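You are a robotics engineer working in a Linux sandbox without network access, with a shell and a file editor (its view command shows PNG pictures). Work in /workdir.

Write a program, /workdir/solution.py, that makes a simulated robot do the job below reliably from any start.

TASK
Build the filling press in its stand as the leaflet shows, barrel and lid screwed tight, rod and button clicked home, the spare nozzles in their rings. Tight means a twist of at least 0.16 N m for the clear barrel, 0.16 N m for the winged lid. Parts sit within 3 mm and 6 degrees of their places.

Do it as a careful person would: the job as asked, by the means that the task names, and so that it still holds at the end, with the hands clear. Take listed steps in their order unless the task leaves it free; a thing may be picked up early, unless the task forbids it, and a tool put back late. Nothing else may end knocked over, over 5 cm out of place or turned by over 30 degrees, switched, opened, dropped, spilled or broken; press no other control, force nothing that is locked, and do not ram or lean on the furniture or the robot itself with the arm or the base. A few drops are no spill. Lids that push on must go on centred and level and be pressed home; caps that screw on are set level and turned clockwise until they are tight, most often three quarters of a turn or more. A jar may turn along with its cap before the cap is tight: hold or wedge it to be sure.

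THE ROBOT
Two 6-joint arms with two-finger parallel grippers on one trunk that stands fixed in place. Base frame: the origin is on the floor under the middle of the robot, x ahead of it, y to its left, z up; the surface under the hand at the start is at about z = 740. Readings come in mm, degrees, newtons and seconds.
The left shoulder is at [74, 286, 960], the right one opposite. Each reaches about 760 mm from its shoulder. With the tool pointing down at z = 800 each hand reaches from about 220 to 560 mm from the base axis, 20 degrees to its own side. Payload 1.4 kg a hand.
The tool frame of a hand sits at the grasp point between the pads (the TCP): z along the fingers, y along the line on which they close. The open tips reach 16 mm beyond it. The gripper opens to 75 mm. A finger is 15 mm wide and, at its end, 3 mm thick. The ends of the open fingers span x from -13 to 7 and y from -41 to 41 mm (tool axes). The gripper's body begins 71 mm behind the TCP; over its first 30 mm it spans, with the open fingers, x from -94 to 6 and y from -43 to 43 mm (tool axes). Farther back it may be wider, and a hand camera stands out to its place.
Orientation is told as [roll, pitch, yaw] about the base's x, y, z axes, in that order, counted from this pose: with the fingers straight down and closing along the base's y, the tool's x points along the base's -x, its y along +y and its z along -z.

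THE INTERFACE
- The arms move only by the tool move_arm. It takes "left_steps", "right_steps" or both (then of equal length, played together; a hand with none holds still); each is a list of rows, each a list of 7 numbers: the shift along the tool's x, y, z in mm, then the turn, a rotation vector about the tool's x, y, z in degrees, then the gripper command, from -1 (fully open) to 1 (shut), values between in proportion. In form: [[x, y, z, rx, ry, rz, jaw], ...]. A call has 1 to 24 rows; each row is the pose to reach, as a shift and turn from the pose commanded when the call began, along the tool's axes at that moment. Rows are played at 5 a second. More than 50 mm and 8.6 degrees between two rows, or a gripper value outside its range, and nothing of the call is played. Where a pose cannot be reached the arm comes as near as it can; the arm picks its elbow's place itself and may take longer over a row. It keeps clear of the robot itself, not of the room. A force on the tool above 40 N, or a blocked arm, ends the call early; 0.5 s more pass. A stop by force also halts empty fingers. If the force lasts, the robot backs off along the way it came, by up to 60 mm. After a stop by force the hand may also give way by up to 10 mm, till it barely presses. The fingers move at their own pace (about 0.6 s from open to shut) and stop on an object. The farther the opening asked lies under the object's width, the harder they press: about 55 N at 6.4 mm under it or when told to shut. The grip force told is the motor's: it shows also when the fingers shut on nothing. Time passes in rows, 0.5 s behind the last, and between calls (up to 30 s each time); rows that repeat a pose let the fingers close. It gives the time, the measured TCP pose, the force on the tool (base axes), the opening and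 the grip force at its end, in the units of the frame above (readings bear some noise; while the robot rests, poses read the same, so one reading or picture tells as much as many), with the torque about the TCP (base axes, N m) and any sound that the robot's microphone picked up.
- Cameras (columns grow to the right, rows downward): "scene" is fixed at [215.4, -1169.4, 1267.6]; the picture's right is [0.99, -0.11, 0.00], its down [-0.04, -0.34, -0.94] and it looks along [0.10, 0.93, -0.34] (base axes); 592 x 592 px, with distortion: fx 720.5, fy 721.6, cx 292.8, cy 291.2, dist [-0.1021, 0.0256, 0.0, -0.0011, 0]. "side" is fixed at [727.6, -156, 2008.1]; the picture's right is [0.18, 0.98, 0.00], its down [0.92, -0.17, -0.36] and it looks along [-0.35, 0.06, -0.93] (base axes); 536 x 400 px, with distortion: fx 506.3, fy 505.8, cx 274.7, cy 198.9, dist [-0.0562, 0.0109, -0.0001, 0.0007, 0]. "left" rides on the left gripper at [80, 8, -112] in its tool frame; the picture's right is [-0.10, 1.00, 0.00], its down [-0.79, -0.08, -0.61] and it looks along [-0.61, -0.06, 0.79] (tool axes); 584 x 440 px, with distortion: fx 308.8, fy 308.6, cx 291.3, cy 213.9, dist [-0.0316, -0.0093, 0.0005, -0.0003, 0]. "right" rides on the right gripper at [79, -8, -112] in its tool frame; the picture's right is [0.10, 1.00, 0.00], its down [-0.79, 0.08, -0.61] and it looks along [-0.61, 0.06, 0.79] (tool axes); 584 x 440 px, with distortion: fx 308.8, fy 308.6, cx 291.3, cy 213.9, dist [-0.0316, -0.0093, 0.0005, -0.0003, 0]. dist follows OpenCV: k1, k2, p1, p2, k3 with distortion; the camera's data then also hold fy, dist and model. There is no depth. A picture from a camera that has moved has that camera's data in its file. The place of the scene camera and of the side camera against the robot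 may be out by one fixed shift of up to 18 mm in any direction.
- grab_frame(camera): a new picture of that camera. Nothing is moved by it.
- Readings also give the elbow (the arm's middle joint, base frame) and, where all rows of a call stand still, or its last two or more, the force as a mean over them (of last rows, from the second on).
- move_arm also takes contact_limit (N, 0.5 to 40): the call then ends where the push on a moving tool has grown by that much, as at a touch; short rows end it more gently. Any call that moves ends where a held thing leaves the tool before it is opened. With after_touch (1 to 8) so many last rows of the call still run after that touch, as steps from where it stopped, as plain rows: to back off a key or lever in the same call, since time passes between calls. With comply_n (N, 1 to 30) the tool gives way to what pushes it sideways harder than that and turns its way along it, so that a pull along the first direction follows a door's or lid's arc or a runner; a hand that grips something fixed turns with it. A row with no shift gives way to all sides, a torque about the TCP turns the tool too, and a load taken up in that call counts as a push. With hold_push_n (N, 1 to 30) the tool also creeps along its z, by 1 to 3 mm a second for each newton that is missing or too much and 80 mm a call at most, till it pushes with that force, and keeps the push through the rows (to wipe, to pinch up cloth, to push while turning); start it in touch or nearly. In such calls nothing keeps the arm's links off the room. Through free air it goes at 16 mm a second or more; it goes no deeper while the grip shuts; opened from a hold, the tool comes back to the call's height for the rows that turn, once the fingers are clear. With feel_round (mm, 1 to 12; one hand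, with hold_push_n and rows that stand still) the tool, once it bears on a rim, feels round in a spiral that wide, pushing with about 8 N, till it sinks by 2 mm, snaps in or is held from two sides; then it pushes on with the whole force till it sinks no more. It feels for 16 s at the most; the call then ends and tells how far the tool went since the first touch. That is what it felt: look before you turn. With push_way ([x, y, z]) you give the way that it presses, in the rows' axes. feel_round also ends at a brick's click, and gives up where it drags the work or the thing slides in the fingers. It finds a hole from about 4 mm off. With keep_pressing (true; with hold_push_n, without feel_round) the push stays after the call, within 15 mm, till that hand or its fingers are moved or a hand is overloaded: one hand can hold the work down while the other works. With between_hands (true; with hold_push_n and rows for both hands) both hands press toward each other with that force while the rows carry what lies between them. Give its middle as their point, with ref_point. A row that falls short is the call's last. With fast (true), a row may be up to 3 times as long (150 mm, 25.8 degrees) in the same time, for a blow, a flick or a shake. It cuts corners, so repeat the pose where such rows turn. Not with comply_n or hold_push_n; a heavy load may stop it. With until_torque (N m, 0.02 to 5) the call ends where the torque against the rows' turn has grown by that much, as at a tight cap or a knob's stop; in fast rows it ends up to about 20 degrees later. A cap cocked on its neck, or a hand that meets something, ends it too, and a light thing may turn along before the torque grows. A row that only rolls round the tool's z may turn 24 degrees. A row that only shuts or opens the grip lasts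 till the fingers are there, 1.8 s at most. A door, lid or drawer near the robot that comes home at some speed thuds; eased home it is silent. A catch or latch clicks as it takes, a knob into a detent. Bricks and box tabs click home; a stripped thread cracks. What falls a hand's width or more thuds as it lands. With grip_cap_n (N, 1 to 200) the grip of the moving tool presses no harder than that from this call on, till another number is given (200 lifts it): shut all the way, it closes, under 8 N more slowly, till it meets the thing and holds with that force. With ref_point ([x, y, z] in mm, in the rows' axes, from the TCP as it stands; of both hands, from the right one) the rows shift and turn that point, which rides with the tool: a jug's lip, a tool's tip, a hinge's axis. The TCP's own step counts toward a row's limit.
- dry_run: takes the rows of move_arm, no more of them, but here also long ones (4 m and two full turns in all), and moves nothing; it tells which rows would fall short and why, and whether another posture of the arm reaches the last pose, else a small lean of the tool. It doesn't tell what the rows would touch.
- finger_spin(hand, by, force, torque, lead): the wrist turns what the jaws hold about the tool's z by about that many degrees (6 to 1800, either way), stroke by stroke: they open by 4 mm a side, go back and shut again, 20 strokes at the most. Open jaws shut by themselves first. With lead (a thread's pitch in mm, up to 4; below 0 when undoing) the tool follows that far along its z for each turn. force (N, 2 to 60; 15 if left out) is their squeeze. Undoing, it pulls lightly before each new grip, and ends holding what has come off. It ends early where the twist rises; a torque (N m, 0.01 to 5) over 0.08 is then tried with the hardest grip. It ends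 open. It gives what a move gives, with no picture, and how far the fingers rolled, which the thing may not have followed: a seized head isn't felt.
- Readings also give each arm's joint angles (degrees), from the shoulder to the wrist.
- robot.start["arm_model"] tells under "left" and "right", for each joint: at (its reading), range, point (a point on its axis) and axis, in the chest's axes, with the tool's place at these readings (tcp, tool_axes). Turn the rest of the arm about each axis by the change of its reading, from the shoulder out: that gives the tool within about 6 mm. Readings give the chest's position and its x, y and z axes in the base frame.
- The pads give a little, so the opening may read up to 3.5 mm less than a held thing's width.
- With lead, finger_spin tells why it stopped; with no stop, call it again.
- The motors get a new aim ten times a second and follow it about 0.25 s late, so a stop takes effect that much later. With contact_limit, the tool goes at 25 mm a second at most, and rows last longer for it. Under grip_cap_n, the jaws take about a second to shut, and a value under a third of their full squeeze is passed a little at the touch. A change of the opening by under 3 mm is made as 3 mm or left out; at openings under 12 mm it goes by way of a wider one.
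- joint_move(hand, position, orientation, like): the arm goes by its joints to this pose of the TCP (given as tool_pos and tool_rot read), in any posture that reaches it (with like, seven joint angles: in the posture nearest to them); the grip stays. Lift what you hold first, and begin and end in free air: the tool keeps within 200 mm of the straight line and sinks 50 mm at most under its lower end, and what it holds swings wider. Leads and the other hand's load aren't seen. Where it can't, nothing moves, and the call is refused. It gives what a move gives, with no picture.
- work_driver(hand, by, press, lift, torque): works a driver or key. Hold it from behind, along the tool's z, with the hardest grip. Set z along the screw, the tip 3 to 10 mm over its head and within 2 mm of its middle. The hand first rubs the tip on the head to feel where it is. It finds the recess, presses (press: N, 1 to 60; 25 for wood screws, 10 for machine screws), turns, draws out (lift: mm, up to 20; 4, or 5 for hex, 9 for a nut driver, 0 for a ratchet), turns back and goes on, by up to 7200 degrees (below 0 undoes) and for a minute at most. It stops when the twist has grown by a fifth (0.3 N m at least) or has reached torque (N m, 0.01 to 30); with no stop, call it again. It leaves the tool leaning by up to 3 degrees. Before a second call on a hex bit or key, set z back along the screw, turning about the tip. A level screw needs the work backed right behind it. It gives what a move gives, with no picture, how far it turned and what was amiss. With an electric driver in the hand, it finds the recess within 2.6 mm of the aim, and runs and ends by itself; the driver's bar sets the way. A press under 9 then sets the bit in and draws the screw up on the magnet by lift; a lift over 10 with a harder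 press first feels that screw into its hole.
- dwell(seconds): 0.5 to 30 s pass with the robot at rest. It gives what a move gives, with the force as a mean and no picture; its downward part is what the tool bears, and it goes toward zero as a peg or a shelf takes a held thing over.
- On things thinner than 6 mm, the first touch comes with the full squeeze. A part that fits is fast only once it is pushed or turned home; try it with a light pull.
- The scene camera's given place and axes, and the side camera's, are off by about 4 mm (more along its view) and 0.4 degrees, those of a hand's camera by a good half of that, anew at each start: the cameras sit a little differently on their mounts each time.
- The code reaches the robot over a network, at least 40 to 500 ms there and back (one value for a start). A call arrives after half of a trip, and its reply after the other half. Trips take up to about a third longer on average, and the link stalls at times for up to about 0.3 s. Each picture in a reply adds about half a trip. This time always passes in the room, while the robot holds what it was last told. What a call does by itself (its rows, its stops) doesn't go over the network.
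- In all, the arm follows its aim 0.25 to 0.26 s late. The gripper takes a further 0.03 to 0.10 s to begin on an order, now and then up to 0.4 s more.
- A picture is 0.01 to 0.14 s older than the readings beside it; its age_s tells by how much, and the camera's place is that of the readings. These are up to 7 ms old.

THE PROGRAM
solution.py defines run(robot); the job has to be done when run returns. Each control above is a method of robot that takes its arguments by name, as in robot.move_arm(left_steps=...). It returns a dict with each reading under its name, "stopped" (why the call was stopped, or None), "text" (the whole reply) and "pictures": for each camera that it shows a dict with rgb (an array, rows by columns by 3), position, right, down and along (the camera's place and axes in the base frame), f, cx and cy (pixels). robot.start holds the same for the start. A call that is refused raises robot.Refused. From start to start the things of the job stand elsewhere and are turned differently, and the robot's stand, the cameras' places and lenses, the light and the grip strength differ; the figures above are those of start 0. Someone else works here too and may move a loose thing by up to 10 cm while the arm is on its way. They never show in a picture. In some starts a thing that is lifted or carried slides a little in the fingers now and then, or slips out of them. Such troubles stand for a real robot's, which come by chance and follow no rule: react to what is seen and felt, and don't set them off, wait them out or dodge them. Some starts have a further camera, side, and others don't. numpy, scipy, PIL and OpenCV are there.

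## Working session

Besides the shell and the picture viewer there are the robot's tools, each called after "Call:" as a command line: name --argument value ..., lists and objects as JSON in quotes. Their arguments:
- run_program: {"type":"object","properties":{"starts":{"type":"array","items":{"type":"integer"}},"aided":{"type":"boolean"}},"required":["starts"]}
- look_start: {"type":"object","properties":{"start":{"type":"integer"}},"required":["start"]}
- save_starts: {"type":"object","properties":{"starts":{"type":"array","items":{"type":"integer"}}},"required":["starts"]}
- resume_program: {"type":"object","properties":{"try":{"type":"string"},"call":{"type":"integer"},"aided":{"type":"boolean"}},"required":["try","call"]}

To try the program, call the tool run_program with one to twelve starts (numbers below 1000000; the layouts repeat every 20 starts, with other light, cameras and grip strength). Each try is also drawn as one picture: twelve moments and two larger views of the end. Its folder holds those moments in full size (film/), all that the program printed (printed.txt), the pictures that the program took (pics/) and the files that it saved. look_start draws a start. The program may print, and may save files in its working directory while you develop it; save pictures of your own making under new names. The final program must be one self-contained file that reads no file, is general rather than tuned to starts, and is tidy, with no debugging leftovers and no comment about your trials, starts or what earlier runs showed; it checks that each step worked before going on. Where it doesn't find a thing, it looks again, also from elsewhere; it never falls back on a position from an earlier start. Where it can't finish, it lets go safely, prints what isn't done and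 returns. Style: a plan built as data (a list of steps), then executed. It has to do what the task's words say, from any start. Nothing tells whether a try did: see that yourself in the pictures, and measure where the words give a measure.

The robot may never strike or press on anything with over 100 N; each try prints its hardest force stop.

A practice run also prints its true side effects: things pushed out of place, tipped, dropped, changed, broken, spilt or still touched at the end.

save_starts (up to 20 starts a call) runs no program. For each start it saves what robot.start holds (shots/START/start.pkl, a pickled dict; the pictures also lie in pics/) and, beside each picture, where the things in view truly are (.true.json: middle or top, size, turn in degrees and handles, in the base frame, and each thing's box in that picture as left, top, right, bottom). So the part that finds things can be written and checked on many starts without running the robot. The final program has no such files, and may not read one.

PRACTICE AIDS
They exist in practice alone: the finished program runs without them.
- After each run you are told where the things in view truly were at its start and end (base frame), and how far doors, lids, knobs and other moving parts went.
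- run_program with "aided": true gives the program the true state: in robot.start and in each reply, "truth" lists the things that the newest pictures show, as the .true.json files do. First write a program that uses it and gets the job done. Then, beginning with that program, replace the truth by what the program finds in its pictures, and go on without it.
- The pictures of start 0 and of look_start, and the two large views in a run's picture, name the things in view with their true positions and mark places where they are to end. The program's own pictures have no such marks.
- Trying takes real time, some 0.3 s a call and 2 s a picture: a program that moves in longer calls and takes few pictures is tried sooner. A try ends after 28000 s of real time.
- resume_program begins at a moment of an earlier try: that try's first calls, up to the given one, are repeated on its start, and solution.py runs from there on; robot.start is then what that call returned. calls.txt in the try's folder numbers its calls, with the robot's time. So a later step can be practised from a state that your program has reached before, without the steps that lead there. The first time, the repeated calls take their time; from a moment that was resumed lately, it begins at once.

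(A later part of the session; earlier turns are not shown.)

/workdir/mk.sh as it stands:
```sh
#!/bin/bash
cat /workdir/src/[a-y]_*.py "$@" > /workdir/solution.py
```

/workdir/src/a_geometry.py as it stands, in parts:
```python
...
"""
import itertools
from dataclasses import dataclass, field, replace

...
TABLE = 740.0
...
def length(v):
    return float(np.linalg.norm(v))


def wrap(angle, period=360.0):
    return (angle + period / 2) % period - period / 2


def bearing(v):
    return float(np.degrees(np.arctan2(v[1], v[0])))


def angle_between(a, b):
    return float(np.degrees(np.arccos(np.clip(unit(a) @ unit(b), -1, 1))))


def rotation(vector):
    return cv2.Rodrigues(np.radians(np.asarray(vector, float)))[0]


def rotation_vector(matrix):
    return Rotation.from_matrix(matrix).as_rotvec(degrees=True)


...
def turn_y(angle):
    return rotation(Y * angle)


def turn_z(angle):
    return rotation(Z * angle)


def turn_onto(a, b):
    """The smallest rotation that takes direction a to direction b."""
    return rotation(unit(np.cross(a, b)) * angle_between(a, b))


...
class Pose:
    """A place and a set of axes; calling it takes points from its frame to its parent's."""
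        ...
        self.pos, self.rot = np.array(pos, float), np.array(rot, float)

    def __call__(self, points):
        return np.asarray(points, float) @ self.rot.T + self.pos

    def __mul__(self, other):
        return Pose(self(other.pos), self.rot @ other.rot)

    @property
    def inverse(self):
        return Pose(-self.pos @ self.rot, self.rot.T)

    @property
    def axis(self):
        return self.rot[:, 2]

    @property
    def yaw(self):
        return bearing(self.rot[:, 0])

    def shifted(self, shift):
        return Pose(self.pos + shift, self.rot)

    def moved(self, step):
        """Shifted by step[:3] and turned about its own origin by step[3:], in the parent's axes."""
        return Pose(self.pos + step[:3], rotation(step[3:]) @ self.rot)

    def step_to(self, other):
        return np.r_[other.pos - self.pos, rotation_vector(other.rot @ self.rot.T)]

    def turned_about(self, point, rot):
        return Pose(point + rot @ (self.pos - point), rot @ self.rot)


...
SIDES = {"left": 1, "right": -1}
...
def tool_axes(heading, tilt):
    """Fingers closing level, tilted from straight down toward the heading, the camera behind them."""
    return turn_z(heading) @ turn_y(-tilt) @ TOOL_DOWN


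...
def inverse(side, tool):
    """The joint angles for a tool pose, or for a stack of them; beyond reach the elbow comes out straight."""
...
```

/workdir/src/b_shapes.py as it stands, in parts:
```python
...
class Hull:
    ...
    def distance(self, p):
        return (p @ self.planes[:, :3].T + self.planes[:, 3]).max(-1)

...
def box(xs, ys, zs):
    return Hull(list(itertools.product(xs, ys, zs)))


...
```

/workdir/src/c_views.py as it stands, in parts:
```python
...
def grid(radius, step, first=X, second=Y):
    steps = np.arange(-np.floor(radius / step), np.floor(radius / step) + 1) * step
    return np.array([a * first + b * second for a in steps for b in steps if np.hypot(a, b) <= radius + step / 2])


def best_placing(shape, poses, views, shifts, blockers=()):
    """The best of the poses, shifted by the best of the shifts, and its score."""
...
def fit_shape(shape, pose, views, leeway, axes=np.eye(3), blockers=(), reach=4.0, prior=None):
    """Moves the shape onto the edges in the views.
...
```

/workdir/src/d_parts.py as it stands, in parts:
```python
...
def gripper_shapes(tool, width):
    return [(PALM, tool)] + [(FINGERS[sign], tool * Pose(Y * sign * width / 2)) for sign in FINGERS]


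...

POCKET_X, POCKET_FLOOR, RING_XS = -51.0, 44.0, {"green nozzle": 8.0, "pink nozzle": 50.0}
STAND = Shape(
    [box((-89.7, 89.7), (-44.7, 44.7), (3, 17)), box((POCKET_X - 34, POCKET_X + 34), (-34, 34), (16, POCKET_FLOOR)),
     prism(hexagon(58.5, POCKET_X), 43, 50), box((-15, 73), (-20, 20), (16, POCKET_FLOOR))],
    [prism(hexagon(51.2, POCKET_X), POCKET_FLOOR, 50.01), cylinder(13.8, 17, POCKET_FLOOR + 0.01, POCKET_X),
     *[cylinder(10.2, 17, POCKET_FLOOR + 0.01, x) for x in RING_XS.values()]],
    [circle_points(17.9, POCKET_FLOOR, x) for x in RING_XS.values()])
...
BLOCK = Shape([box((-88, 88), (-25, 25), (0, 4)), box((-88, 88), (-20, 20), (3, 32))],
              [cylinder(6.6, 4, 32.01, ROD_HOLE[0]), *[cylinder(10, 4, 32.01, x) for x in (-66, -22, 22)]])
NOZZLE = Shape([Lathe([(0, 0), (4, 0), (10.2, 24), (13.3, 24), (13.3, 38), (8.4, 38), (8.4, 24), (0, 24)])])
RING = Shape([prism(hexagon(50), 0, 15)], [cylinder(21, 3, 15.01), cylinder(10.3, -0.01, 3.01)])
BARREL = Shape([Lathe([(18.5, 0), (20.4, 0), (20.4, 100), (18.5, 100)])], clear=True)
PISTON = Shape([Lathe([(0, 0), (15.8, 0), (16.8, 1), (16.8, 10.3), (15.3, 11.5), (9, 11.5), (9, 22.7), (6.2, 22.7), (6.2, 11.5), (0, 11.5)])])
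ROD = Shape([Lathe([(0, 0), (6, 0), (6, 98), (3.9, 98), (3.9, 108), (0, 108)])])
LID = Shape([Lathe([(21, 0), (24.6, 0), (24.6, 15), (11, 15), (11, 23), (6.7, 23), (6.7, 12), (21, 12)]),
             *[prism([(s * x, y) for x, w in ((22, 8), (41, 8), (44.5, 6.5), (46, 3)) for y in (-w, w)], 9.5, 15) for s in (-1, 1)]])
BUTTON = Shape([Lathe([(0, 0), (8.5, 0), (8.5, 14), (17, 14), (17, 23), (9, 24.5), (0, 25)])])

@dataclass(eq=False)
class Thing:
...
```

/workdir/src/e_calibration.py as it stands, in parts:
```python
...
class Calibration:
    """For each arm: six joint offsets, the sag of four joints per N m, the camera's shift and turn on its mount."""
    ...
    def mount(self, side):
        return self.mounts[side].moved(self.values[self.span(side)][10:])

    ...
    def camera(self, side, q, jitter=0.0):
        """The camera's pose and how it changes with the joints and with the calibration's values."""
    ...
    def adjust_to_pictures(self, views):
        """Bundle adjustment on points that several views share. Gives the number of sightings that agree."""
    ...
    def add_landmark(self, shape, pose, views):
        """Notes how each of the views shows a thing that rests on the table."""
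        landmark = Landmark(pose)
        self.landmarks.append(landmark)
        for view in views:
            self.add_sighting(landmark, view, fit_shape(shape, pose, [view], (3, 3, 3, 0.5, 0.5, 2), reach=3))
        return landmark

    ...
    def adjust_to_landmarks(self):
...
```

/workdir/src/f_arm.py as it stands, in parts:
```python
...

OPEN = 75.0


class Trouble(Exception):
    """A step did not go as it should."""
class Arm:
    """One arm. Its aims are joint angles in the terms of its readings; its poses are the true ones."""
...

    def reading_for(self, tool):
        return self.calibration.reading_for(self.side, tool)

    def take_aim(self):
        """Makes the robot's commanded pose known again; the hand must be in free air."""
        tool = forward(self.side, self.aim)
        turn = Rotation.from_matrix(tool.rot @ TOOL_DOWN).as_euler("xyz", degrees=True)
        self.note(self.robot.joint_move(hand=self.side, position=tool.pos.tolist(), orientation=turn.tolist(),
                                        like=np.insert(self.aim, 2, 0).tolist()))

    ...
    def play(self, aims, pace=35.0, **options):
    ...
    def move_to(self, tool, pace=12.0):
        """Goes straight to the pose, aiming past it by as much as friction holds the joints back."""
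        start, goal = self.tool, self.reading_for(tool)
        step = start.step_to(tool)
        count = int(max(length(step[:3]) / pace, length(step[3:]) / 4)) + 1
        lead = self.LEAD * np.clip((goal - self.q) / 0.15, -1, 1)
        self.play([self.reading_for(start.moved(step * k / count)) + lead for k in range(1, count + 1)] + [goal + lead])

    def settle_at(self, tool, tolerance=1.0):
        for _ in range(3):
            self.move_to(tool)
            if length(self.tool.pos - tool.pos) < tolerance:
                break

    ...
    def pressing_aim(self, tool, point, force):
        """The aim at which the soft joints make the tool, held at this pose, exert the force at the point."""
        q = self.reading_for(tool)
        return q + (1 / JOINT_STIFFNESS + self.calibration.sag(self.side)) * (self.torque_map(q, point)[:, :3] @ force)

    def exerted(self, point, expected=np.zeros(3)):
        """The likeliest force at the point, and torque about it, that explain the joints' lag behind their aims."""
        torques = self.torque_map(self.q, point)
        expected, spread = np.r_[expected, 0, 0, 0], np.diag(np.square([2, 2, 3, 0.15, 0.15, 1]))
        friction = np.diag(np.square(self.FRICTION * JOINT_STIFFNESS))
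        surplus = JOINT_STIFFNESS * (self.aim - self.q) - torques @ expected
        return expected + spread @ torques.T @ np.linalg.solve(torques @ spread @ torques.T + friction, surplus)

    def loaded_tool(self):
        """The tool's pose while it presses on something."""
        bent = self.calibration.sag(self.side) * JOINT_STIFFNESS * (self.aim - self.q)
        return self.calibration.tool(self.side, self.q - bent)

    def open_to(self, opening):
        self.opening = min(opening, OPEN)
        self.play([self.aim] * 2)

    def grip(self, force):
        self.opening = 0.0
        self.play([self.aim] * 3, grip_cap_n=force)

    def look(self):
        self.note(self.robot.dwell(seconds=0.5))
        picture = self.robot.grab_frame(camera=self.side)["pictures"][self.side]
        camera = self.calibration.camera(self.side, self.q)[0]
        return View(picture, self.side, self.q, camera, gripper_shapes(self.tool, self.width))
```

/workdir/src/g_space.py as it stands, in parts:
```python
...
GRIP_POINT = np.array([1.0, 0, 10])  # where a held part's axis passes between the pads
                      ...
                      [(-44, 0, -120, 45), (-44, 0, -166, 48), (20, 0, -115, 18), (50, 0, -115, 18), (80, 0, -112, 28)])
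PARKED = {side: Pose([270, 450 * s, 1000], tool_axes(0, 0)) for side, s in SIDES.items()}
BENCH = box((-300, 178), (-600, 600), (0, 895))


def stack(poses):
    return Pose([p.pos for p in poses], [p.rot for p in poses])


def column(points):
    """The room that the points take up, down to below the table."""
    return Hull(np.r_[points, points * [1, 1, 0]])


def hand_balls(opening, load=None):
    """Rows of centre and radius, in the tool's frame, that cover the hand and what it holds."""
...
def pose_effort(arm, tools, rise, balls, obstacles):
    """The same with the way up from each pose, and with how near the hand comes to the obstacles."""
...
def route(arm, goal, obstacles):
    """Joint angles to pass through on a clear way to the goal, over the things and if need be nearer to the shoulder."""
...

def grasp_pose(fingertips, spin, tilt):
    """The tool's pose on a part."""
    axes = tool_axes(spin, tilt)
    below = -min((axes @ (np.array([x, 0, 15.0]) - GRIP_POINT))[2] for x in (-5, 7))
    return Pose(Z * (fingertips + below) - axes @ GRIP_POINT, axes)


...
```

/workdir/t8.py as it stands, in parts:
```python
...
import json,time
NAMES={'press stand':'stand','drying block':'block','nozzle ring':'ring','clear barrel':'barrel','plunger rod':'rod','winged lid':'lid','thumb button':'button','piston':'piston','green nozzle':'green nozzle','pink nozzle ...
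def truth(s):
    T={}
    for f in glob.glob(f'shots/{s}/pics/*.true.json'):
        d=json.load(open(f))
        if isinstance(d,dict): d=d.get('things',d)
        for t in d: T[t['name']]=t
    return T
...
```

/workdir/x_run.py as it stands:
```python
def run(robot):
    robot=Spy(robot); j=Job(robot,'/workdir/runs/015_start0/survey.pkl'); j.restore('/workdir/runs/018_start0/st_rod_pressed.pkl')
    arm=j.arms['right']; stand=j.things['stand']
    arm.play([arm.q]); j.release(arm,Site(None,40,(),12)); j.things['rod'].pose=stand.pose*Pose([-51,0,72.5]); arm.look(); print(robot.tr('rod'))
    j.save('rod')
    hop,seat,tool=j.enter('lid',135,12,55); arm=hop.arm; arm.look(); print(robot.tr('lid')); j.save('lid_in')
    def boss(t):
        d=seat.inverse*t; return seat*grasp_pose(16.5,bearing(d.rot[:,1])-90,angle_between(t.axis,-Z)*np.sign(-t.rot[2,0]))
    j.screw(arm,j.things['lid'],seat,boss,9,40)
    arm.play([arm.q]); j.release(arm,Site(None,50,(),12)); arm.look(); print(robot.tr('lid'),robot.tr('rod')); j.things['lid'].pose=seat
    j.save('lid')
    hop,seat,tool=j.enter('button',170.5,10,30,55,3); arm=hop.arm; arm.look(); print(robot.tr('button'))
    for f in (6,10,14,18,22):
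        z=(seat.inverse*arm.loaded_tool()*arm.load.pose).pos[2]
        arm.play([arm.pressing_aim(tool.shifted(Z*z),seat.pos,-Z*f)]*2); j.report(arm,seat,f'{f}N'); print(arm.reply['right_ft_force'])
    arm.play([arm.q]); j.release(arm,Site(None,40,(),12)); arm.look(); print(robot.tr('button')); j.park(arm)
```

View /workdir/runs/019_start0/film.png

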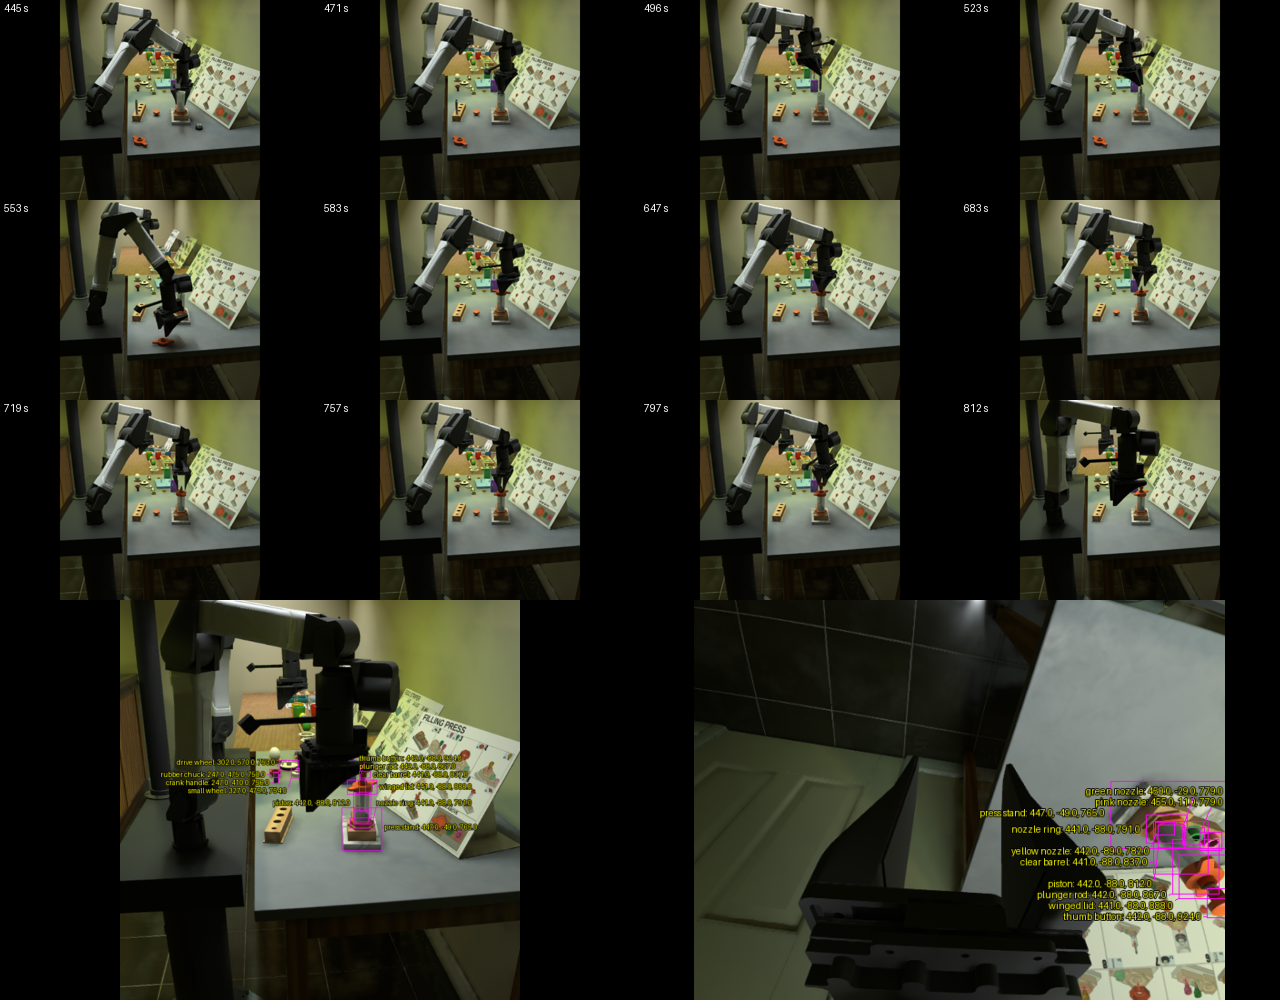

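```bash
cd /workdir && python3 - <<'E'
s=open('src/d_parts.py').read()
s=s[:s.index('@dataclass(eq=False)')]+'''@dataclass(frozen=True)
class Hold:
    """A place on a part where the fingers can close."""
    width: float
    fingertips: float                        # the height on the part down to which they reach
    spins: tuple = tuple(range(0, 360, 15))  # the headings on the part along which the hand may lie
    effort: float = 0.0


@dataclass(eq=False)
class Thing:
    name: str
    shape: Shape
    holds: tuple = ()
    force: float = 25.0       # of the grip
    repeat: int = 15          # a turn about its axis that makes no difference in its seat
    stands_well: bool = True
    pose: Pose = None         # None while it is held or not found


def kit():
    across_wings = tuple(a + b for a in (0, 180) for b in range(-30, 31, 15))
    things = [Thing("stand", STAND), Thing("block", BLOCK),
              *[Thing(f"{colour} nozzle", NOZZLE, (Hold(26.6, 26.5),), stands_well=False) for colour in ("green", "pink", "yellow")],
              Thing("ring", RING, (Hold(50, 7.5, tuple(range(30, 360, 60))),), 35, repeat=60),
              Thing("barrel", BARREL, (Hold(40.8, 70), Hold(40.8, 50, effort=0.3)), 35),
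              Thing("piston", PISTON, (Hold(18, 13),)),
              Thing("rod", ROD, (Hold(12, 80),), 200, stands_well=False),
              Thing("lid", LID, (Hold(49.2, 2.5, across_wings), Hold(22, 16.5, effort=4)), 200),
              Thing("button", BUTTON, (Hold(34, 12),), 200)]
    return {thing.name: thing for thing in things}


'''
open('src/d_parts.py','w').write(s)
s=open('src/a_geometry.py').read()
s=s.replace("import itertools\n","import functools\nimport itertools\n")
open('src/a_geometry.py','w').write(s)
s=open('src/g_space.py').read()
s=s[:s.index('def grasp_pose(')]+'''def grasp_pose(hold, spin, tilt):
    """The tool's pose on a part."""
    axes = tool_axes(spin, tilt)
    below = -min((axes @ (np.array([x, 0, 15.0]) - GRIP_POINT))[2] for x in (-5, 7))
    return Pose(Z * (hold.fingertips + below) - axes @ GRIP_POINT, axes)


@functools.cache
def grasp_poses(hold, spins):
    return stack([grasp_pose(hold, spin, tilt) for tilt in TILTS for spin in spins])


def upright(pose):
    return pose.axis[2] > 0.9


@dataclass
class Load:
    thing: Thing
    hold: Hold
    pose: Pose  # in the tool's frame


@dataclass
class Site:
    """Where a part is taken from or brought to."""
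    pose: Pose
    rise: float = 50.0    # how far the hand comes and goes straight up
    touching: tuple = ()  # things that the fingers may come close to
    play: float = 20.0    # how much wider than the part the fingers open
    lean_effort: float = 0.5


@dataclass
class Grasp:
    arm: Arm
    hold: Hold
    pose: Pose  # of the tool, in the part's frame
    site: Site


class Space:
    """What stands on the table, and how the hands get at it."""

    def __init__(self, things, arms):
        self.things, self.arms, self.others, self.rooms, self.known_table = things, arms, [], {}, None

    def room(self, thing):
        if self.rooms.get(thing, [None])[0] is not thing.pose:
            self.rooms[thing] = thing.pose, [column(thing.pose(solid.corners)) for solid in thing.shape.solids]
        return self.rooms[thing][1]

    def obstacles(self, arm=None, without=()):
        hulls = [BENCH, *self.others] + [h for t in self.things.values() if t.pose and t not in without for h in self.room(t)]
        return hulls + [OTHER_ARM[arm.side]] if arm else hulls

    def efforts(self, arm, thing, hold, tools, site):
        """How awkward each of a stack of tool poses at the site is."""
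        balls = hand_balls(min(hold.width + site.play, OPEN))
        effort = pose_effort(arm, tools, site.rise, balls, self.obstacles(arm, (thing, *site.touching)))
        lean = np.degrees(np.arccos(np.clip(-tools.rot[:, 2, 2], -1, 1)))
        return effort + site.lean_effort * (lean / 30) ** 2 + hold.effort

    def grasps(self, thing, site):
        """For each arm, hold and tilt: the least effort of such a grasp at the site, and that grasp."""
        efforts, grasps = [], []
        for arm, hold in itertools.product(self.arms.values(), thing.holds):
            spins = hold.spins if upright(site.pose) else (0, 180)
            poses = grasp_poses(hold, spins)
            effort = self.efforts(arm, thing, hold, site.pose * poses, site).reshape(len(TILTS), -1)
            efforts += list(effort.min(1))
            grasps += [Grasp(arm, hold, Pose(poses.pos[k], poses.rot[k]), site)
                       for k in effort.argmin(1) + np.arange(len(TILTS)) * len(spins)]
        return np.array(efforts), grasps

    def free_spots(self, thing):
        """Points where the table is known to be there and bare, with room for the thing."""
        points = grid(400, 25) + [450, 0, TABLE]
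        points = points[self.known_table.distance(points - Z * 50) < -10]
        gaps = np.min([hull.distance(points - Z * 50) for hull in self.obstacles(without=[thing])], 0)
        spots = []
        for k in np.argsort(-gaps)[:(gaps > thing.shape.high[0] + 18).sum()]:
            if all(length(points[k] - spot) > 55 for spot, _ in spots):
                spots.append((points[k], gaps[k]))
        return spots

    def waysides(self, thing):
        """Sites where the thing can be put down for a new grasp: upright, or lying as it does now."""
        sites = []
        for k, (spot, gap) in enumerate(self.free_spots(thing)):
            if thing.stands_well:
                sites.append(Site(Pose(spot, turn_z(37 * k))))
            if thing.pose and not upright(thing.pose) and gap > thing.shape.radius + 10:
                middle = thing.pose(thing.shape.centre)
                lying = thing.pose.shifted((spot - middle) * [1, 1, 0])
                sites += [Site(lying.turned_about(spot, turn_z(37 * k + yaw))) for yaw in (0, 120, 240)]
        return sites

    def next_carry(self, thing, goal):
        """The grasp and the destination of the first carry on the easiest way to the goal, if there is a way."""
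        ends = [thing.pose] + [thing.pose * Pose(Z * thing.shape.high[2], turn_y(180))] * thing.shape.clear
        takes = [self.grasps(thing, Site(pose)) for pose in ends]
        take = np.array([efforts for efforts, _ in takes])
        sites, leave = [goal], self.grasps(thing, goal)[0][None]
        onward = leave
        if (take + leave).min() > leave.min() + REGRASP_EFFORT:
            sites += self.waysides(thing)
            leave = np.array([self.grasps(thing, site)[0] for site in sites])
            for _ in range(2):
                remaining = (leave + onward.min(0)).min(1) + REGRASP_EFFORT
                onward = leave + np.r_[0, remaining[1:]][:, None]
        total = take + onward.min(0)
        if np.isinf(total.min()):
            return None
        end, kind = np.unravel_index(total.argmin(), total.shape)
        return takes[end][1][kind], sites[onward[:, kind].argmin()]

    def placing(self, arm, site):
        """The best tool pose that has the arm's load at the site, and its effort."""
        thing, pose = arm.load.thing, arm.load.pose
        if upright(site.pose):
            on_table = site.pose.pos[2] < TABLE + 3
            turns = range(0, 360, 180 if on_table and thing.shape is LID else thing.repeat)
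        else:
            turns = [-bearing(pose.rot[1, [1, 0]] * [1, -1]) + half for half in (0, 180)]
        tools = [site.pose * Pose(rot=turn_z(turn)) * pose.inverse for turn in turns]
        efforts = self.efforts(arm, thing, arm.load.hold, stack(tools), site)
        return tools[efforts.argmin()], efforts.min()

    def best_stroke(self, thing, site, firm):
        """The grasp in which a seated part can well be turned clockwise; firm asks for the best of its holds."""
        spins, best = tuple(range(0, 360, 15)), (0, None)
        for arm, hold in itertools.product(self.arms.values(), thing.holds):
            efforts = self.efforts(arm, thing, hold, site.pose * grasp_poses(hold, spins), site).reshape(len(TILTS), -1)
            for (tilt, effort), spin in itertools.product(zip(TILTS, efforts), hold.spins):
                ahead = effort[(spin // 15 - np.arange(13)) % len(spins)]
                ahead = ahead[np.cumprod(np.isfinite(ahead)) > 0]
                merit = (1 / (6 + ahead[1:] + 20 * firm * hold.effort)).sum() * (1 if arm.parked else 1.3)
                if merit > best[0] and 0 <= tilt:
                    best = merit, Grasp(arm, hold, grasp_pose(hold, spin, tilt), site)
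        return best[1]


'''
s=s.replace('''BENCH = box((-300, 178), (-600, 600), (0, 895))
''','''BENCH = box((-300, 178), (-600, 600), (0, 895))
OTHER_ARM = {side: box((0, 420), (-s * 330, -s * 700), (960, 1400)) for side, s in SIDES.items()}
TILTS = (-75, -60, -45, -30, -15, 0, 8, 15, 22, 30, 37, 45, 52, 60, 70, 90)
REGRASP_EFFORT = 2.0
''')
s=s.replace('''PARKED = {side: Pose([270, 450 * s, 1000], tool_axes(0, 0)) for side, s in SIDES.items()}
''','')
open('src/g_space.py','w').write(s)
s=open('src/f_arm.py').read()
s=s.replace('''OPEN = 75.0
''','''OPEN = 75.0
PARKED = {side: inverse(side, Pose([270, 450 * s, 1000], tool_axes(0, 0))) for side, s in SIDES.items()}
''')
s=s.replace('''    def reading_for(self''','''    @property
    def parked(self):
        return length(self.q - PARKED[self.side]) < 5

    def reading_for(self''')
open('src/f_arm.py','w').write(s)
E
cat > src/i_job.py <<'E'
# ---------------------------------------------------------------- the job

@dataclass
class Step:
    """A part's seat in the stand's frame, and heights counted from that seat."""
    part: str
    join: str      # "drop", "nest", "screw" or "click"
    x: float
    z: float
    meets: float   # where it comes to the rim of its hole; for a drop, where it is let go
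    rests: float   # where it rests in the hole by its own weight
    above: float   # where it is brought to first


PLAN = [Step("green nozzle", "drop", RING_XS["green nozzle"], 20, meets=0, rests=0, above=38),
        Step("pink nozzle", "drop", RING_XS["pink nozzle"], 20, meets=0, rests=0, above=38),
        Step("ring", "nest", POCKET_X, 44, meets=6, rests=0, above=32),
        Step("yellow nozzle", "drop", POCKET_X, 23, meets=11, rests=0, above=48),
        Step("barrel", "screw", POCKET_X, 47, meets=12, rests=6, above=38),
        Step("piston", "drop", POCKET_X, 61, meets=77, rests=0, above=106),
        Step("rod", "click", POCKET_X, 72.7, meets=11, rests=1.5, above=86),
        Step("lid", "screw", POCKET_X, 136, meets=11, rests=6, above=56),
        Step("button", "click", POCKET_X, 171, meets=9.5, rests=1.5, above=30)]

# Poses of the left hand for looking over the table (x, y, z, heading, tilt, roll); the right hand's are their mirror images.
SURVEY = [(310, 240, 990, 0, 0, 0), (400, 240, 980, -10, 12, 0), (470, 210, 960, -10, 30, 20), (400, 290, 950, -45, 30, 0),
          (280, 320, 980, -85, 0, 0), (280, 120, 980, -100, 10, 0), (320, 50, 970, 0, 8, 0), (420, 40, 960, -10, 20, -30),
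          (470, 20, 960, -5, 40, 25), (370, 60, 1000, 25, 28, 0), (280, 140, 970, 60, 5, 0), (360, 200, 1080, -15, 45, -35)]
SEEN = 0.55          # the share of a shape's edges that shows it to be there
LIGHT_PUSH = 3.0
CLICK_PUSHES = (6, 10, 14, 17, 20, 24)
RISING_TWIST, TIGHT_TWIST = 0.2, 0.4  # as the joints show them, with about 0.1 of friction
THREAD_PITCH = 3.0


class Job:
    def __init__(self, robot):
        self.things, self.calibration = kit(), Calibration(robot.start)
        self.arms = {side: Arm(robot, side, self.calibration) for side in SIDES}
        self.space = Space(self.things, self.arms)
        self.stand, self.seated = self.things["stand"], {}

    @property
    def holder(self):
        return next((arm for arm in self.arms.values() if arm.load), None)

    # ------------------------------------------------------------ getting about

    def park(self, arm):
        if not arm.parked:
            arm.play(route(arm, PARKED[arm.side], self.space.obstacles(arm)), pace=45)

    def travel(self, arm, tool):
        for other in self.arms.values():
            if other is not arm:
                self.park(other)
        arm.play(route(arm, arm.reading_for(tool), self.space.obstacles(arm)))

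    # ------------------------------------------------------------ measuring from close by

    def blockers(self, thing):
        near = [t for t in self.things.values() if t.pose and t is not thing and length(t.pose.pos - thing.pose.pos) < 220]
        return [(t.shape, t.pose) for t in near] + [(a.load.thing.shape, a.tool * a.load.pose) for a in self.arms.values() if a.load]

    def measure(self, thing, view, search=8.0, turns=(0,)):
        """The pose of a thing at rest as this view shows it, or None if it isn't about where it was."""
        blockers, middle = self.blockers(thing), thing.pose(thing.shape.centre)
        poses = [thing.pose.turned_about(middle, turn_z(turn)) for turn in turns]
        pose = best_placing(thing.shape, poses, [view], grid(search, 1), blockers)[0]
        fit = fit_shape(thing.shape, pose, [view], (3, 3, 0.7, 0.15, 0.15, 3), blockers=blockers, reach=3)
        log("  measure", thing.name, round(fit.match, 2), fit.count, thing.pose.step_to(fit.pose), view=view, items=[(thing.shape, fit.pose)])
        if fit.match < SEEN:
            return None
        thing.pose = thing.pose.moved(thing.pose.step_to(fit.pose) * [1, 1, 0, 0, 0, 1])
        return fit.pose

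    def measure_stand(self, view):
        pose = self.measure(self.stand, view, 4) or self.measure(self.stand, view, 12, range(-12, 13, 2))
        if not pose:
            self.locate(self.stand)
        for thing, seat in self.seated.items():
            thing.pose = self.stand.pose * seat
        if not pose:
            raise Trouble("the stand had been moved")
        return pose

    def measure_load(self, arm, view):
        """Finds the part between the fingers, where it may have slid."""
        load, tool = arm.load, arm.tool
        if abs(arm.width - load.hold.width + 1) > 4:
            raise Trouble(f"the {load.thing.name} is not in the fingers as it should be")
        shape, prior = load.thing.shape, tool * load.pose
        fit = fit_shape(shape, prior, [view], (1.5, 1, 1.5, 0.5, 2, 1), tool.rot, reach=4)
        if fit.match < 0.7:
            poses = [prior.turned_about(tool(GRIP_POINT), rotation(tool.rot[:, 1] * a)) for a in range(-30, 31, 3)]
            pose = best_placing(shape, poses, [view], grid(14, 1, tool.rot[:, 0], tool.axis))[0]
            wider = fit_shape(shape, pose, [view], (4, 1, 4, 1, 5, 1.5), tool.rot, reach=3)
            fit = wider if wider.match > fit.match + 0.08 else fit
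        log("  in hand", round(fit.match, 2), fit.count, load.pose.step_to(tool.inverse * fit.pose), view=view, items=[(shape, fit.pose)])
        if fit.match > 0.4:
            load.pose = tool.inverse * fit.pose

    # ------------------------------------------------------------ taking and putting down

    def reach_over(self, grasp):
        """Brings the open hand above the grasp and takes a picture."""
        grasp.arm.opening = min(grasp.hold.width + grasp.site.play, OPEN)
        self.travel(grasp.arm, (grasp.site.pose * grasp.pose).shifted(Z * grasp.site.rise))
        return grasp.arm.look()

    def close_on(self, thing, pose, grasp):
        arm, tool = grasp.arm, pose * grasp.pose
        arm.settle_at(tool.shifted(Z * 20), 3)
        arm.settle_at(tool, 1.3)
        if length(arm.tool.pos - tool.pos) > 4:
            raise Trouble(f"the fingers did not get round the {thing.name}")
        arm.grip(thing.force)
        log("  grip", tool.step_to(arm.tool), arm.width)
        if abs(arm.width - grasp.hold.width + 1) > 4:
            raise Trouble(f"the fingers missed the {thing.name}")
        held = arm.tool.inverse * pose
        off_centre = held(Z * grasp.pose(GRIP_POINT)[2])[1]
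        arm.load, thing.pose = Load(thing, grasp.hold, held.shifted(-Y * off_centre)), None

    def take(self, thing, goal):
        """Picks the part up and gives the site to carry it to: the goal, or a place for a new grasp."""
        for _ in range(5):
            carry = self.space.next_carry(thing, goal)
            if not carry:
                raise Trouble(f"the {thing.name} lies where no hand can take it")
            grasp, destination = carry
            log("take", thing.name, grasp.arm.side, "tilt", round(angle_between(grasp.pose.axis, -Z)), grasp.hold.fingertips, thing.pose.pos,
                "to goal" if destination is goal else ("relay", destination.pose.pos, upright(destination.pose)))
            thing.pose = grasp.site.pose
            pose = self.measure(thing, self.reach_over(grasp), turns=(-6, 0, 6))
            if not pose:
                self.locate(thing)
            elif length(pose.pos - grasp.site.pose.pos) < 6:
                self.close_on(thing, pose, grasp)
                grasp.arm.move_to(grasp.arm.tool.shifted(Z * grasp.site.rise))
                self.measure_load(grasp.arm, grasp.arm.look())
                return destination
        raise Trouble(f"the {thing.name} is never where it was seen")

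    def let_go(self, arm, site):
        load = arm.load
        load.thing.pose, arm.load = arm.tool * load.pose, None
        arm.open_to(load.hold.width + site.play)
        arm.move_to(arm.tool.shifted(Z * site.rise))

    def put_down(self, arm, site=None):
        """Sets the load on the table, at the site if the hand can get there."""
        thing = arm.load.thing
        if not site or np.isinf(self.space.placing(arm, site)[1]):
            sites = [Site(Pose(spot, turn_z(37 * k))) for k, (spot, _) in enumerate(self.space.free_spots(thing))]
            site = min(sites, key=lambda s: self.space.placing(arm, s)[1], default=None)
            if not site or np.isinf(self.space.placing(arm, site)[1]):
                raise Trouble(f"there is no place to put the {thing.name} down")
        self.travel(arm, self.space.placing(arm, site)[0].shifted(Z * 30))
        self.measure_load(arm, arm.look())
        tool = self.space.placing(arm, site)[0]
        arm.move_to(tool.shifted(Z * 6))
        arm.move_to(tool.shifted(-Z * 2), pace=4)
        log("  put down", tool.step_to(arm.tool))
        self.let_go(arm, site)
        rest = Pose(site.pose.pos, turn_onto(thing.pose.axis, site.pose.axis) @ thing.pose.rot) if upright(site.pose) else site.pose
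        thing.pose = Pose([*thing.pose.pos[:2], rest.pos[2]], rest.rot)

    def fetch(self, thing, goal):
        """Ends with the part in a hand, in a grasp that suits the goal."""
        for _ in range(6):
            destination = goal if self.holder else self.take(thing, goal)
            if destination is goal and self.suits(self.holder, goal):
                return self.holder
            self.put_down(self.holder, destination if destination is not goal else None)
        raise Trouble(f"no grasp on the {thing.name} suits its seat")

    def suits(self, arm, goal):
        load = arm.load
        fingertips = load.pose.inverse([(-5, 0, 15), (7, 0, 15)])[:, 2].min()
        if not load.thing.stands_well:
            return np.isfinite(self.space.placing(arm, goal)[1])
        return fingertips > load.hold.fingertips - 3 and np.isfinite(self.space.placing(arm, goal)[1])

    # ------------------------------------------------------------ fitting a part

    def site(self, step, stand, height, rise):
        pose = stand * Pose([step.x, 0, step.z + height])
        touching = [self.stand] + [thing for thing, seat in self.seated.items() if seat.pos[0] == step.x]
        return Site(pose, rise, tuple(touching), play=12, lean_effort=1.5)

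    def entry(self, step, stand):
        """The site at which the hand is lowest while it brings the part."""
        height = step.meets if step.join == "drop" else step.rests
        return self.site(step, stand, height, step.above - height)

    def height(self, arm, seat):
        """How far above the seat the load is."""
        return (seat.inverse * arm.loaded_tool() * arm.load.pose).pos[2]

    def insert(self, step, thing):
        """Brings the part into its hole; the hand still holds it. Gives the seat as the hand saw it."""
        for offset in [(0, 0, 0), (0, 0, 0)] + [turn_z(a)[:, 0] * 1.8 for a in (0, 180, 90, 270)]:
            site = self.entry(step, self.stand.pose)
            arm = self.fetch(thing, site)
            tool = self.space.placing(arm, site)[0].shifted(Z * site.rise)
            if length(tool.step_to(arm.tool)) > 8:
                self.travel(arm, tool)
            view = arm.look()
            self.measure_load(arm, view)
            stand = self.measure_stand(view)
            if not self.suits(arm, self.entry(step, self.stand.pose)):
                continue
            seat = stand * Pose([step.x, 0, step.z])
            tools = [seat * Pose(rot=turn_z(a)) * arm.load.pose.inverse for a in range(0, 360, thing.repeat)]
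            tool = min(tools, key=lambda t: length(t.step_to(arm.tool)[3:])).shifted(offset)
            if self.lower(arm, step, seat, tool):
                return seat
            arm.play([arm.q])
            arm.move_to(tool.shifted(Z * step.above))
        raise Trouble(f"the {thing.name} does not go into its hole")

    def lower(self, arm, step, seat, tool):
        """Lowers the load on to the rim, and rocks it round under a light push until it sinks in."""
        arm.settle_at(tool.shifted(Z * (step.above - 6)), 1.5)
        arm.settle_at(tool.shifted(Z * (step.meets + (14 if step.join == "drop" else 5))))
        report(arm, seat, "over")
        if step.join == "drop":
            arm.move_to(tool.shifted(Z * step.meets), pace=4)
            report(arm, seat, "lowered")
            return self.height(arm, seat) < step.meets + 3.5
        arm.move_to(tool.shifted(Z * (step.meets - 3)), pace=3)
        report(arm, seat, "touch")
        for lean in (4, 6):
            point = seat(Z * (step.meets - 2))
            angles = np.arange(0, 541, 30)
            ramp = np.minimum(1, np.minimum(angles, angles[-1] - angles) / 90)
            rocked = [tool.shifted(Z * (step.meets - 2)).turned_about(point, rotation(turn_z(a)[:, 0] * lean * r)) for a, r in zip(angles, ramp)]
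            arm.play([arm.pressing_aim(t, point, -Z * LIGHT_PUSH * min(1, (k + 1) / 3)) for k, t in enumerate(rocked)])
            report(arm, seat, "rocked")
            if self.height(arm, seat) < (step.meets + step.rests) / 2:
                self.push(arm, seat, tool, LIGHT_PUSH)
                report(arm, seat, "pushed")
                return True
        return False

    def push(self, arm, seat, tool, force):
        """Presses the load down along the seat's axis; tool is the pose that has it seated."""
        height = self.height(arm, seat)
        arm.play([arm.pressing_aim(tool.shifted(Z * height), seat(Z * height), -Z * force)] * 2)

    def click(self, arm, seat):
        part = arm.loaded_tool() * arm.load.pose
        tool = Pose(seat.pos, turn_onto(part.axis, seat.axis) @ part.rot) * arm.load.pose.inverse
        for force in CLICK_PUSHES:
            if "snap" in arm.heard or "click" in arm.heard:
                break
            self.push(arm, seat, tool, force)
            report(arm, seat, f"{force} N")
        else:
            if "snap" not in arm.heard and "click" not in arm.heard:
                raise Trouble(f"the {arm.load.thing.name} does not click")
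        self.push(arm, seat, tool, LIGHT_PUSH)

    def turn(self, arm, site):
        """Turns the seated load clockwise as far as the arm can. Gives the angle and the twists that it met."""
        start, angle, twists = arm.loaded_tool(), 0.0, [0.0]
        axis = site.pose.pos
        while max(twists) < TIGHT_TWIST and sum(twist > RISING_TWIST for twist in twists) < 5:
            further = 8 if twists[-1] > RISING_TWIST else 20
            tools = [start.turned_about(axis, turn_z(-a)).shifted(-Z * a * THREAD_PITCH / 360) for a in np.linspace(angle, angle + further, 5)[1:]]
            if np.isinf(self.space.efforts(arm, arm.load.thing, arm.load.hold, stack(tools), site)).any():
                break
            arm.play([arm.pressing_aim(tool, axis, -Z * LIGHT_PUSH) for tool in tools])
            angle += further
            twists.append(-arm.exerted(axis, -Z * LIGHT_PUSH)[5])
        log("  turned", angle, np.array(twists[1:]))
        return angle, twists

    def screw(self, step, thing, seat):
        """Stroke by stroke until the twist shows the part to be tight."""
        total, firm = 0.0, False
        for _ in range(30):
            arm, height = self.holder, max(0.0, step.rests - total * THREAD_PITCH / 360)
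            site = self.site(step, seat * Pose([step.x, 0, step.z]).inverse, height, 40)
            angle, twists = self.turn(arm, site)
            total, firm = total + angle, max(twists) > RISING_TWIST
            arm.play([arm.q])
            self.let_go(arm, site)
            height = max(0.0, step.rests - total * THREAD_PITCH / 360)
            self.seat(step, thing, height)
            if max(twists) >= TIGHT_TWIST:
                log("  tight after", total)
                return
            site = replace(self.site(step, self.stand.pose, height, 40), pose=thing.pose)
            grasp = self.space.best_stroke(thing, site, firm)
            if not grasp:
                break
            log("  stroke", grasp.arm.side, round(angle_between(grasp.pose.axis, -Z)), grasp.hold.fingertips)
            view = self.reach_over(grasp)
            seat = self.measure_stand(view) * Pose([step.x, 0, step.z])
            if thing.shape is LID:
                yaw = thing.pose.yaw
                self.measure(thing, view, 2, range(-45, 46, 5))
                if abs(wrap(thing.pose.yaw - yaw)) > 8:
                    self.seat(step, thing, height)
                    grasp = self.space.best_stroke(thing, replace(site, pose=thing.pose), firm)
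                    self.reach_over(grasp)
            del self.seated[thing]
            self.close_on(thing, Pose(seat(Z * height), grasp.site.pose.rot), grasp)
        raise Trouble(f"the {thing.name} does not get tight")

    def seat(self, step, thing, height=0.0):
        """Notes that the part is in its seat."""
        self.seated[thing] = Pose([step.x, 0, step.z + height], turn_z(thing.pose.yaw - self.stand.pose.yaw))
        thing.pose = self.stand.pose * self.seated[thing]

    def check(self, step, thing, view):
        """Whether the view shows the part in its seat."""
        expected = self.measure_stand(view) * self.seated[thing]
        fit = fit_shape(thing.shape, expected, [view], (1, 1, 3, 2, 2, 10), blockers=self.blockers(thing), reach=6)
        log("  check", thing.name, round(fit.match, 2), fit.count, expected.step_to(fit.pose), view=view, items=[(thing.shape, fit.pose)])

    def fit_part(self, step):
        thing = self.things[step.part]
        seat = self.insert(step, thing)
        arm = self.holder
        if step.join == "screw":
            self.screw(step, thing, seat)
            arm = next(a for a in self.arms.values() if not a.parked)
        else:
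            if step.join == "click":
                self.click(arm, seat)
            if step.join != "drop":
                arm.play([arm.q])
            self.let_go(arm, self.site(step, self.stand.pose, 0, 40 if step.part != "piston" else 29))
            self.seat(step, thing)
        self.check(step, thing, arm.look())
        for arm in self.arms.values():
            arm.heard = ""


E
cat > x_job.py <<'E'
import pickle, time, traceback
np.set_printoptions(linewidth=200,suppress=True,precision=2)
NAMES={'press stand':'stand','drying block':'block','nozzle ring':'ring','clear barrel':'barrel','plunger rod':'rod','winged lid':'lid','thumb button':'button','piston':'piston','green nozzle':'green nozzle','pink nozzle':'pink nozzle','yellow nozzle':'yellow nozzle'}
def tpose(t):
    P=Pose([*t['centre'][:2],t['foot_top_z'][0]],turn_z(t['yaw']))
    if t['name']=='press stand': P=P*Pose([10,0,0])
    if t['tilt']>45:
        h={'clear barrel':100}.get(t['name'],38)
        P=Pose(t['centre'],turn_z(t['yaw'])@turn_y(t['tilt']))*Pose([0,0,-h/2])
    return P
class Spy:
    def __init__(self,robot):
        global SPY; SPY=self
        self.robot=robot; self.start=robot.start; self.Refused=robot.Refused; self.truth={}; self.calls=0; self.see(robot.start)
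    def see(self,r):
        for t in r.get('truth',[]) or []: self.truth[NAMES.get(t['name'],t['name'])]=t
    def __getattr__(self,n):
        f=getattr(self.robot,n)
        def g(**k):
            r=f(**k); self.calls+=1
            if n=='grab_frame': self.see(r)
            else:
                for l in r.get('text','').split('\n'):
                    if l and not l.startswith(('left_','right_','time_s','chest','left joints','right joints')): log('   >>',l[:200])
            return r
        return g
    def tr(self,n):
        t=self.truth.get(n); return t and (t['centre'],t['foot_top_z'],t['yaw'],t['tilt'])
LOG=open('log.txt','w')
def log(*a,view=None,items=()):
    print(SPY.calls,*a,file=LOG,flush=True)
    if view is not None:
        pickle.dump((a[:2],view.side,view.q,(view.camera.pos,view.camera.rot),[(p.pos,p.rot) for s,p in view.blockers],dict(f=view.focal[0],fy=view.focal[1],cx=view.middle[0],cy=view.middle[1],dist=view.lens),
            cv2.imencode('.png',view.rgb)[1],[([k for k,v in globals().items() if v is s][0],p.pos,p.rot) for s,p in items],dict(SPY.truth)),open(f'v{SPY.calls}_{a[0].split()[-1]}_{a[1] if isinstance(a[1],str) else ""}.pkl'.replace(' ','-'),'wb'))
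def report(arm, seat, tag=''):
    part = arm.loaded_tool() * arm.load.pose
    d = seat.inverse * part
    w = arm.exerted(part.pos,-Z*3)
    log(f'   {tag} at', d.pos.round(1), 'lean', rotation_vector(turn_onto(Z, d.axis))[:2].round(1), 'yaw %.1f' % wrap(d.yaw, arm.load.thing.repeat), 'F', w[:3].round(1))
E
cat > x_aided.py <<'E'
class Aided(Job):
    def survey(self):
        views = []
        for arm in self.arms.values():
            arm.aim = PARKED[arm.side]; arm.take_aim()
        for arm in self.arms.values():
            s = SIDES[arm.side]
            for x, y, z, heading, tilt, roll in SURVEY:
                arm.play([inverse(arm.side, Pose([x, 35 + s * y, z], tool_axes(s * heading, tilt) @ turn_z(s * roll)))], pace=45)
                views.append(arm.look())
            arm.play([PARKED[arm.side]], pace=45)
        pickle.dump(([(v.side,v.q,dict(rgb=v.rgb,f=v.focal[0],fy=v.focal[1],cx=v.middle[0],cy=v.middle[1],dist=v.lens)) for v in views],SPY.start,SPY.truth),open('survey.pkl','wb'))
        log('sift', self.calibration.adjust_to_pictures(views))
        for v in views: v.blockers=gripper_shapes(v.camera*self.calibration.mount(v.side).inverse,75)
        marks={}
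        for name,thing in self.things.items():
            P=tpose(SPY.truth[name]); thing.pose=P
            if name=='block' or not upright(P): continue
            p,s=best_placing(thing.shape,[P.shifted(Z*z) for z in (-8,-6,-4,-2,0,2,4,6)],views,grid(8,1)); f=fit_shape(thing.shape,p,views,(5,5,5,.3,.3,3))
            m=marks[name]=self.calibration.add_landmark(thing.shape,f.pose,views); m.pose=Pose([*f.pose.pos[:2],P.pos[2]],turn_z(P.step_to(f.pose)[5])@P.rot)
        self.calibration.adjust_to_landmarks()
        for name,m in marks.items():
            log(name,len(m.sightings),self.things[name].pose.step_to(m.pose)[[0,1,5]]); self.things[name].pose=m.pose
        self.space.known_table=column(np.concatenate([t.pose(s.corners) for t in self.things.values() for s in t.shape.solids]))
    def locate(self,thing):
        log('LOCATE',thing.name,thing.pose and thing.pose.pos,SPY.tr(thing.name)); print('locate',thing.name)
        arm=[a for a in self.arms.values() if not a.parked][0]
        self.travel(arm,Pose([320,35+SIDES[arm.side]*100,1020],tool_axes(0,8))); arm.look()
        thing.pose=tpose(SPY.truth[thing.name])
def run(robot):
    j=Aided(Spy(robot)); t0=time.time()
    try:
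        j.survey()
        for step in PLAN:
            log('=====',step.part); j.fit_part(step); log('truth',SPY.tr(step.part))
        for a in j.arms.values(): j.park(a)
        print('done',round(time.time()-t0))
    except Exception as e:
        log(traceback.format_exc()); print('FAILED',step.part,repr(e),SPY.calls)
E
./mk.sh x_job.py x_aided.py; python3 -c "import solution"
```

```text
(no output)
```

Call:
run_program --starts '[1,5]' --aided true

```text
start 1: the program ran to its end; ended at 317 s after 222 calls; force stops 0; side effects: none; picture: runs/020_start1/film.png
truly, at the start (base frame, mm): press stand middle [489.0, 44.0, 765.0], turned 75.0 degrees; nozzle ring middle [265.0, -79.0, 747.0], turned -45.0 degrees; pink nozzle middle [379.0, 206.0, 759.0], turned 13.0 degrees; yellow nozzle middle [351.0, -82.0, 759.0], turned 92.0 degrees; green nozzle middle [368.0, 17.0, 759.0], turned -1.0 degrees; piston middle [378.0, 103.0, 751.0], turned -94.0 degrees; clear barrel middle [504.0, -146.0, 760.0], turned -110.0 degrees; plunger rod middle [242.0, 30.0, 798.0], turned -88.0 degrees; winged lid middle [364.0, -193.0, 751.0], turned -114.0 degrees; thumb button middle [524.0, 228.0, 752.0], turned 157.0 degrees; drying block middle [240.0, 96.0, 756.0], turned -88.0 degrees; green felt pen middle [347.0, 414.0, 758.0], turned -90.0 degrees; pen rest middle [347.0, 409.0, 749.0], turned -90.0 degrees; thumb nut middle [422.0, 420.0, 747.0], turned -90.0 degrees; purple pen holder middle [490.0, 415.0, 782.0], turned -90.0 degrees; crank handle middle [247.0, 460.0, 756.0], turned -90.0 degrees
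truly, at the end (base frame, mm): press stand middle [489.0, 44.0, 765.0], turned 75.0 degrees; nozzle ring middle [478.0, 5.0, 791.0], turned -105.0 degrees; pink nozzle middle [505.0, 103.0, 779.0], turned 89.0 degrees; yellow nozzle middle [480.0, 5.0, 782.0], turned 90.0 degrees; green nozzle middle [494.0, 62.0, 779.0], turned 29.0 degrees; piston middle [378.0, 103.0, 751.0], turned -94.0 degrees; clear barrel middle [590.0, -24.0, 791.0], turned -27.0 degrees; plunger rod middle [242.0, 30.0, 798.0], turned -88.0 degrees; winged lid middle [364.0, -193.0, 751.0], turned -114.0 degrees; thumb button middle [524.0, 228.0, 752.0], turned 157.0 degrees; leaflet middle [694.0, -44.0, 873.0], turned -94.0 degrees; crank handle middle [247.0, 460.0, 756.0], turned -90.0 degrees; green felt pen middle [347.0, 414.0, 758.0], turned -90.0 degrees; rubber chuck middle [247.0, 525.0, 750.0], turned -90.0 degrees; pen rest middle [347.0, 409.0, 749.0], turned -90.0 degrees; small wheel middle [327.0, 525.0, 754.0], turned -90.0 degrees
locate barrel
locate barrel
locate barrel
FAILED barrel Trouble('the fingers missed the barrel') 222

start 5: the program ran to its end; ended at 214 s after 133 calls; force stops 0; side effects: none; picture: runs/020_start5/film.png
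truly, at the start (base frame, mm): press stand middle [577.0, -15.0, 765.0], turned -90.0 degrees; nozzle ring middle [472.0, 74.0, 747.0], turned 149.0 degrees; pink nozzle middle [608.0, 182.0, 759.0], turned 43.0 degrees; yellow nozzle middle [517.0, 266.0, 759.0], turned 42.0 degrees; green nozzle middle [313.0, 134.0, 759.0], turned 20.0 degrees; piston middle [502.0, -185.0, 751.0], turned 2.0 degrees; clear barrel middle [363.0, 4.0, 760.0], turned -10.0 degrees; plunger rod middle [393.0, 89.0, 798.0], turned -82.0 degrees; winged lid middle [385.0, -105.0, 751.0], turned -174.0 degrees; thumb button middle [673.0, -97.0, 752.0], turned -4.0 degrees; drying block middle [383.0, 154.0, 756.0], turned -82.0 degrees; green felt pen middle [447.0, 414.0, 758.0], turned -90.0 degrees; crank handle middle [347.0, 460.0, 756.0], turned -90.0 degrees; pen rest middle [447.0, 409.0, 749.0], turned -90.0 degrees; thumb nut middle [522.0, 420.0, 747.0], turned -90.0 degrees; rubber chuck middle [347.0, 525.0, 750.0], turned -90.0 degrees
truly, at the end (base frame, mm): press stand middle [577.0, -15.0, 765.0], turned -90.0 degrees; nozzle ring middle [472.0, 74.0, 747.0], turned 149.0 degrees; pink nozzle middle [608.0, 182.0, 759.0], turned 43.0 degrees; yellow nozzle middle [517.0, 266.0, 759.0], turned 42.0 degrees; green nozzle middle [576.0, -34.0, 779.0], turned -16.0 degrees; piston middle [502.0, -185.0, 751.0], turned 2.0 degrees; clear barrel middle [363.0, 4.0, 760.0], turned -10.0 degrees; plunger rod middle [393.0, 89.0, 798.0], turned -82.0 degrees; winged lid middle [385.0, -105.0, 751.0], turned -174.0 degrees; thumb button middle [673.0, -97.0, 752.0], turned -4.0 degrees; drying block middle [383.0, 154.0, 756.0], turned -82.0 degrees; green felt pen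 middle [447.0, 414.0, 758.0], turned -90.0 degrees; pen rest middle [447.0, 409.0, 749.0], turned -90.0 degrees; crank handle middle [347.0, 460.0, 756.0], turned -90.0 degrees; thumb nut middle [522.0, 420.0, 747.0], turned -90.0 degrees
locate pink nozzle
locate pink nozzle
locate pink nozzle
locate pink nozzle
locate pink nozzle
FAILED pink nozzle Trouble('the pink nozzle is never where it was seen') 133
```

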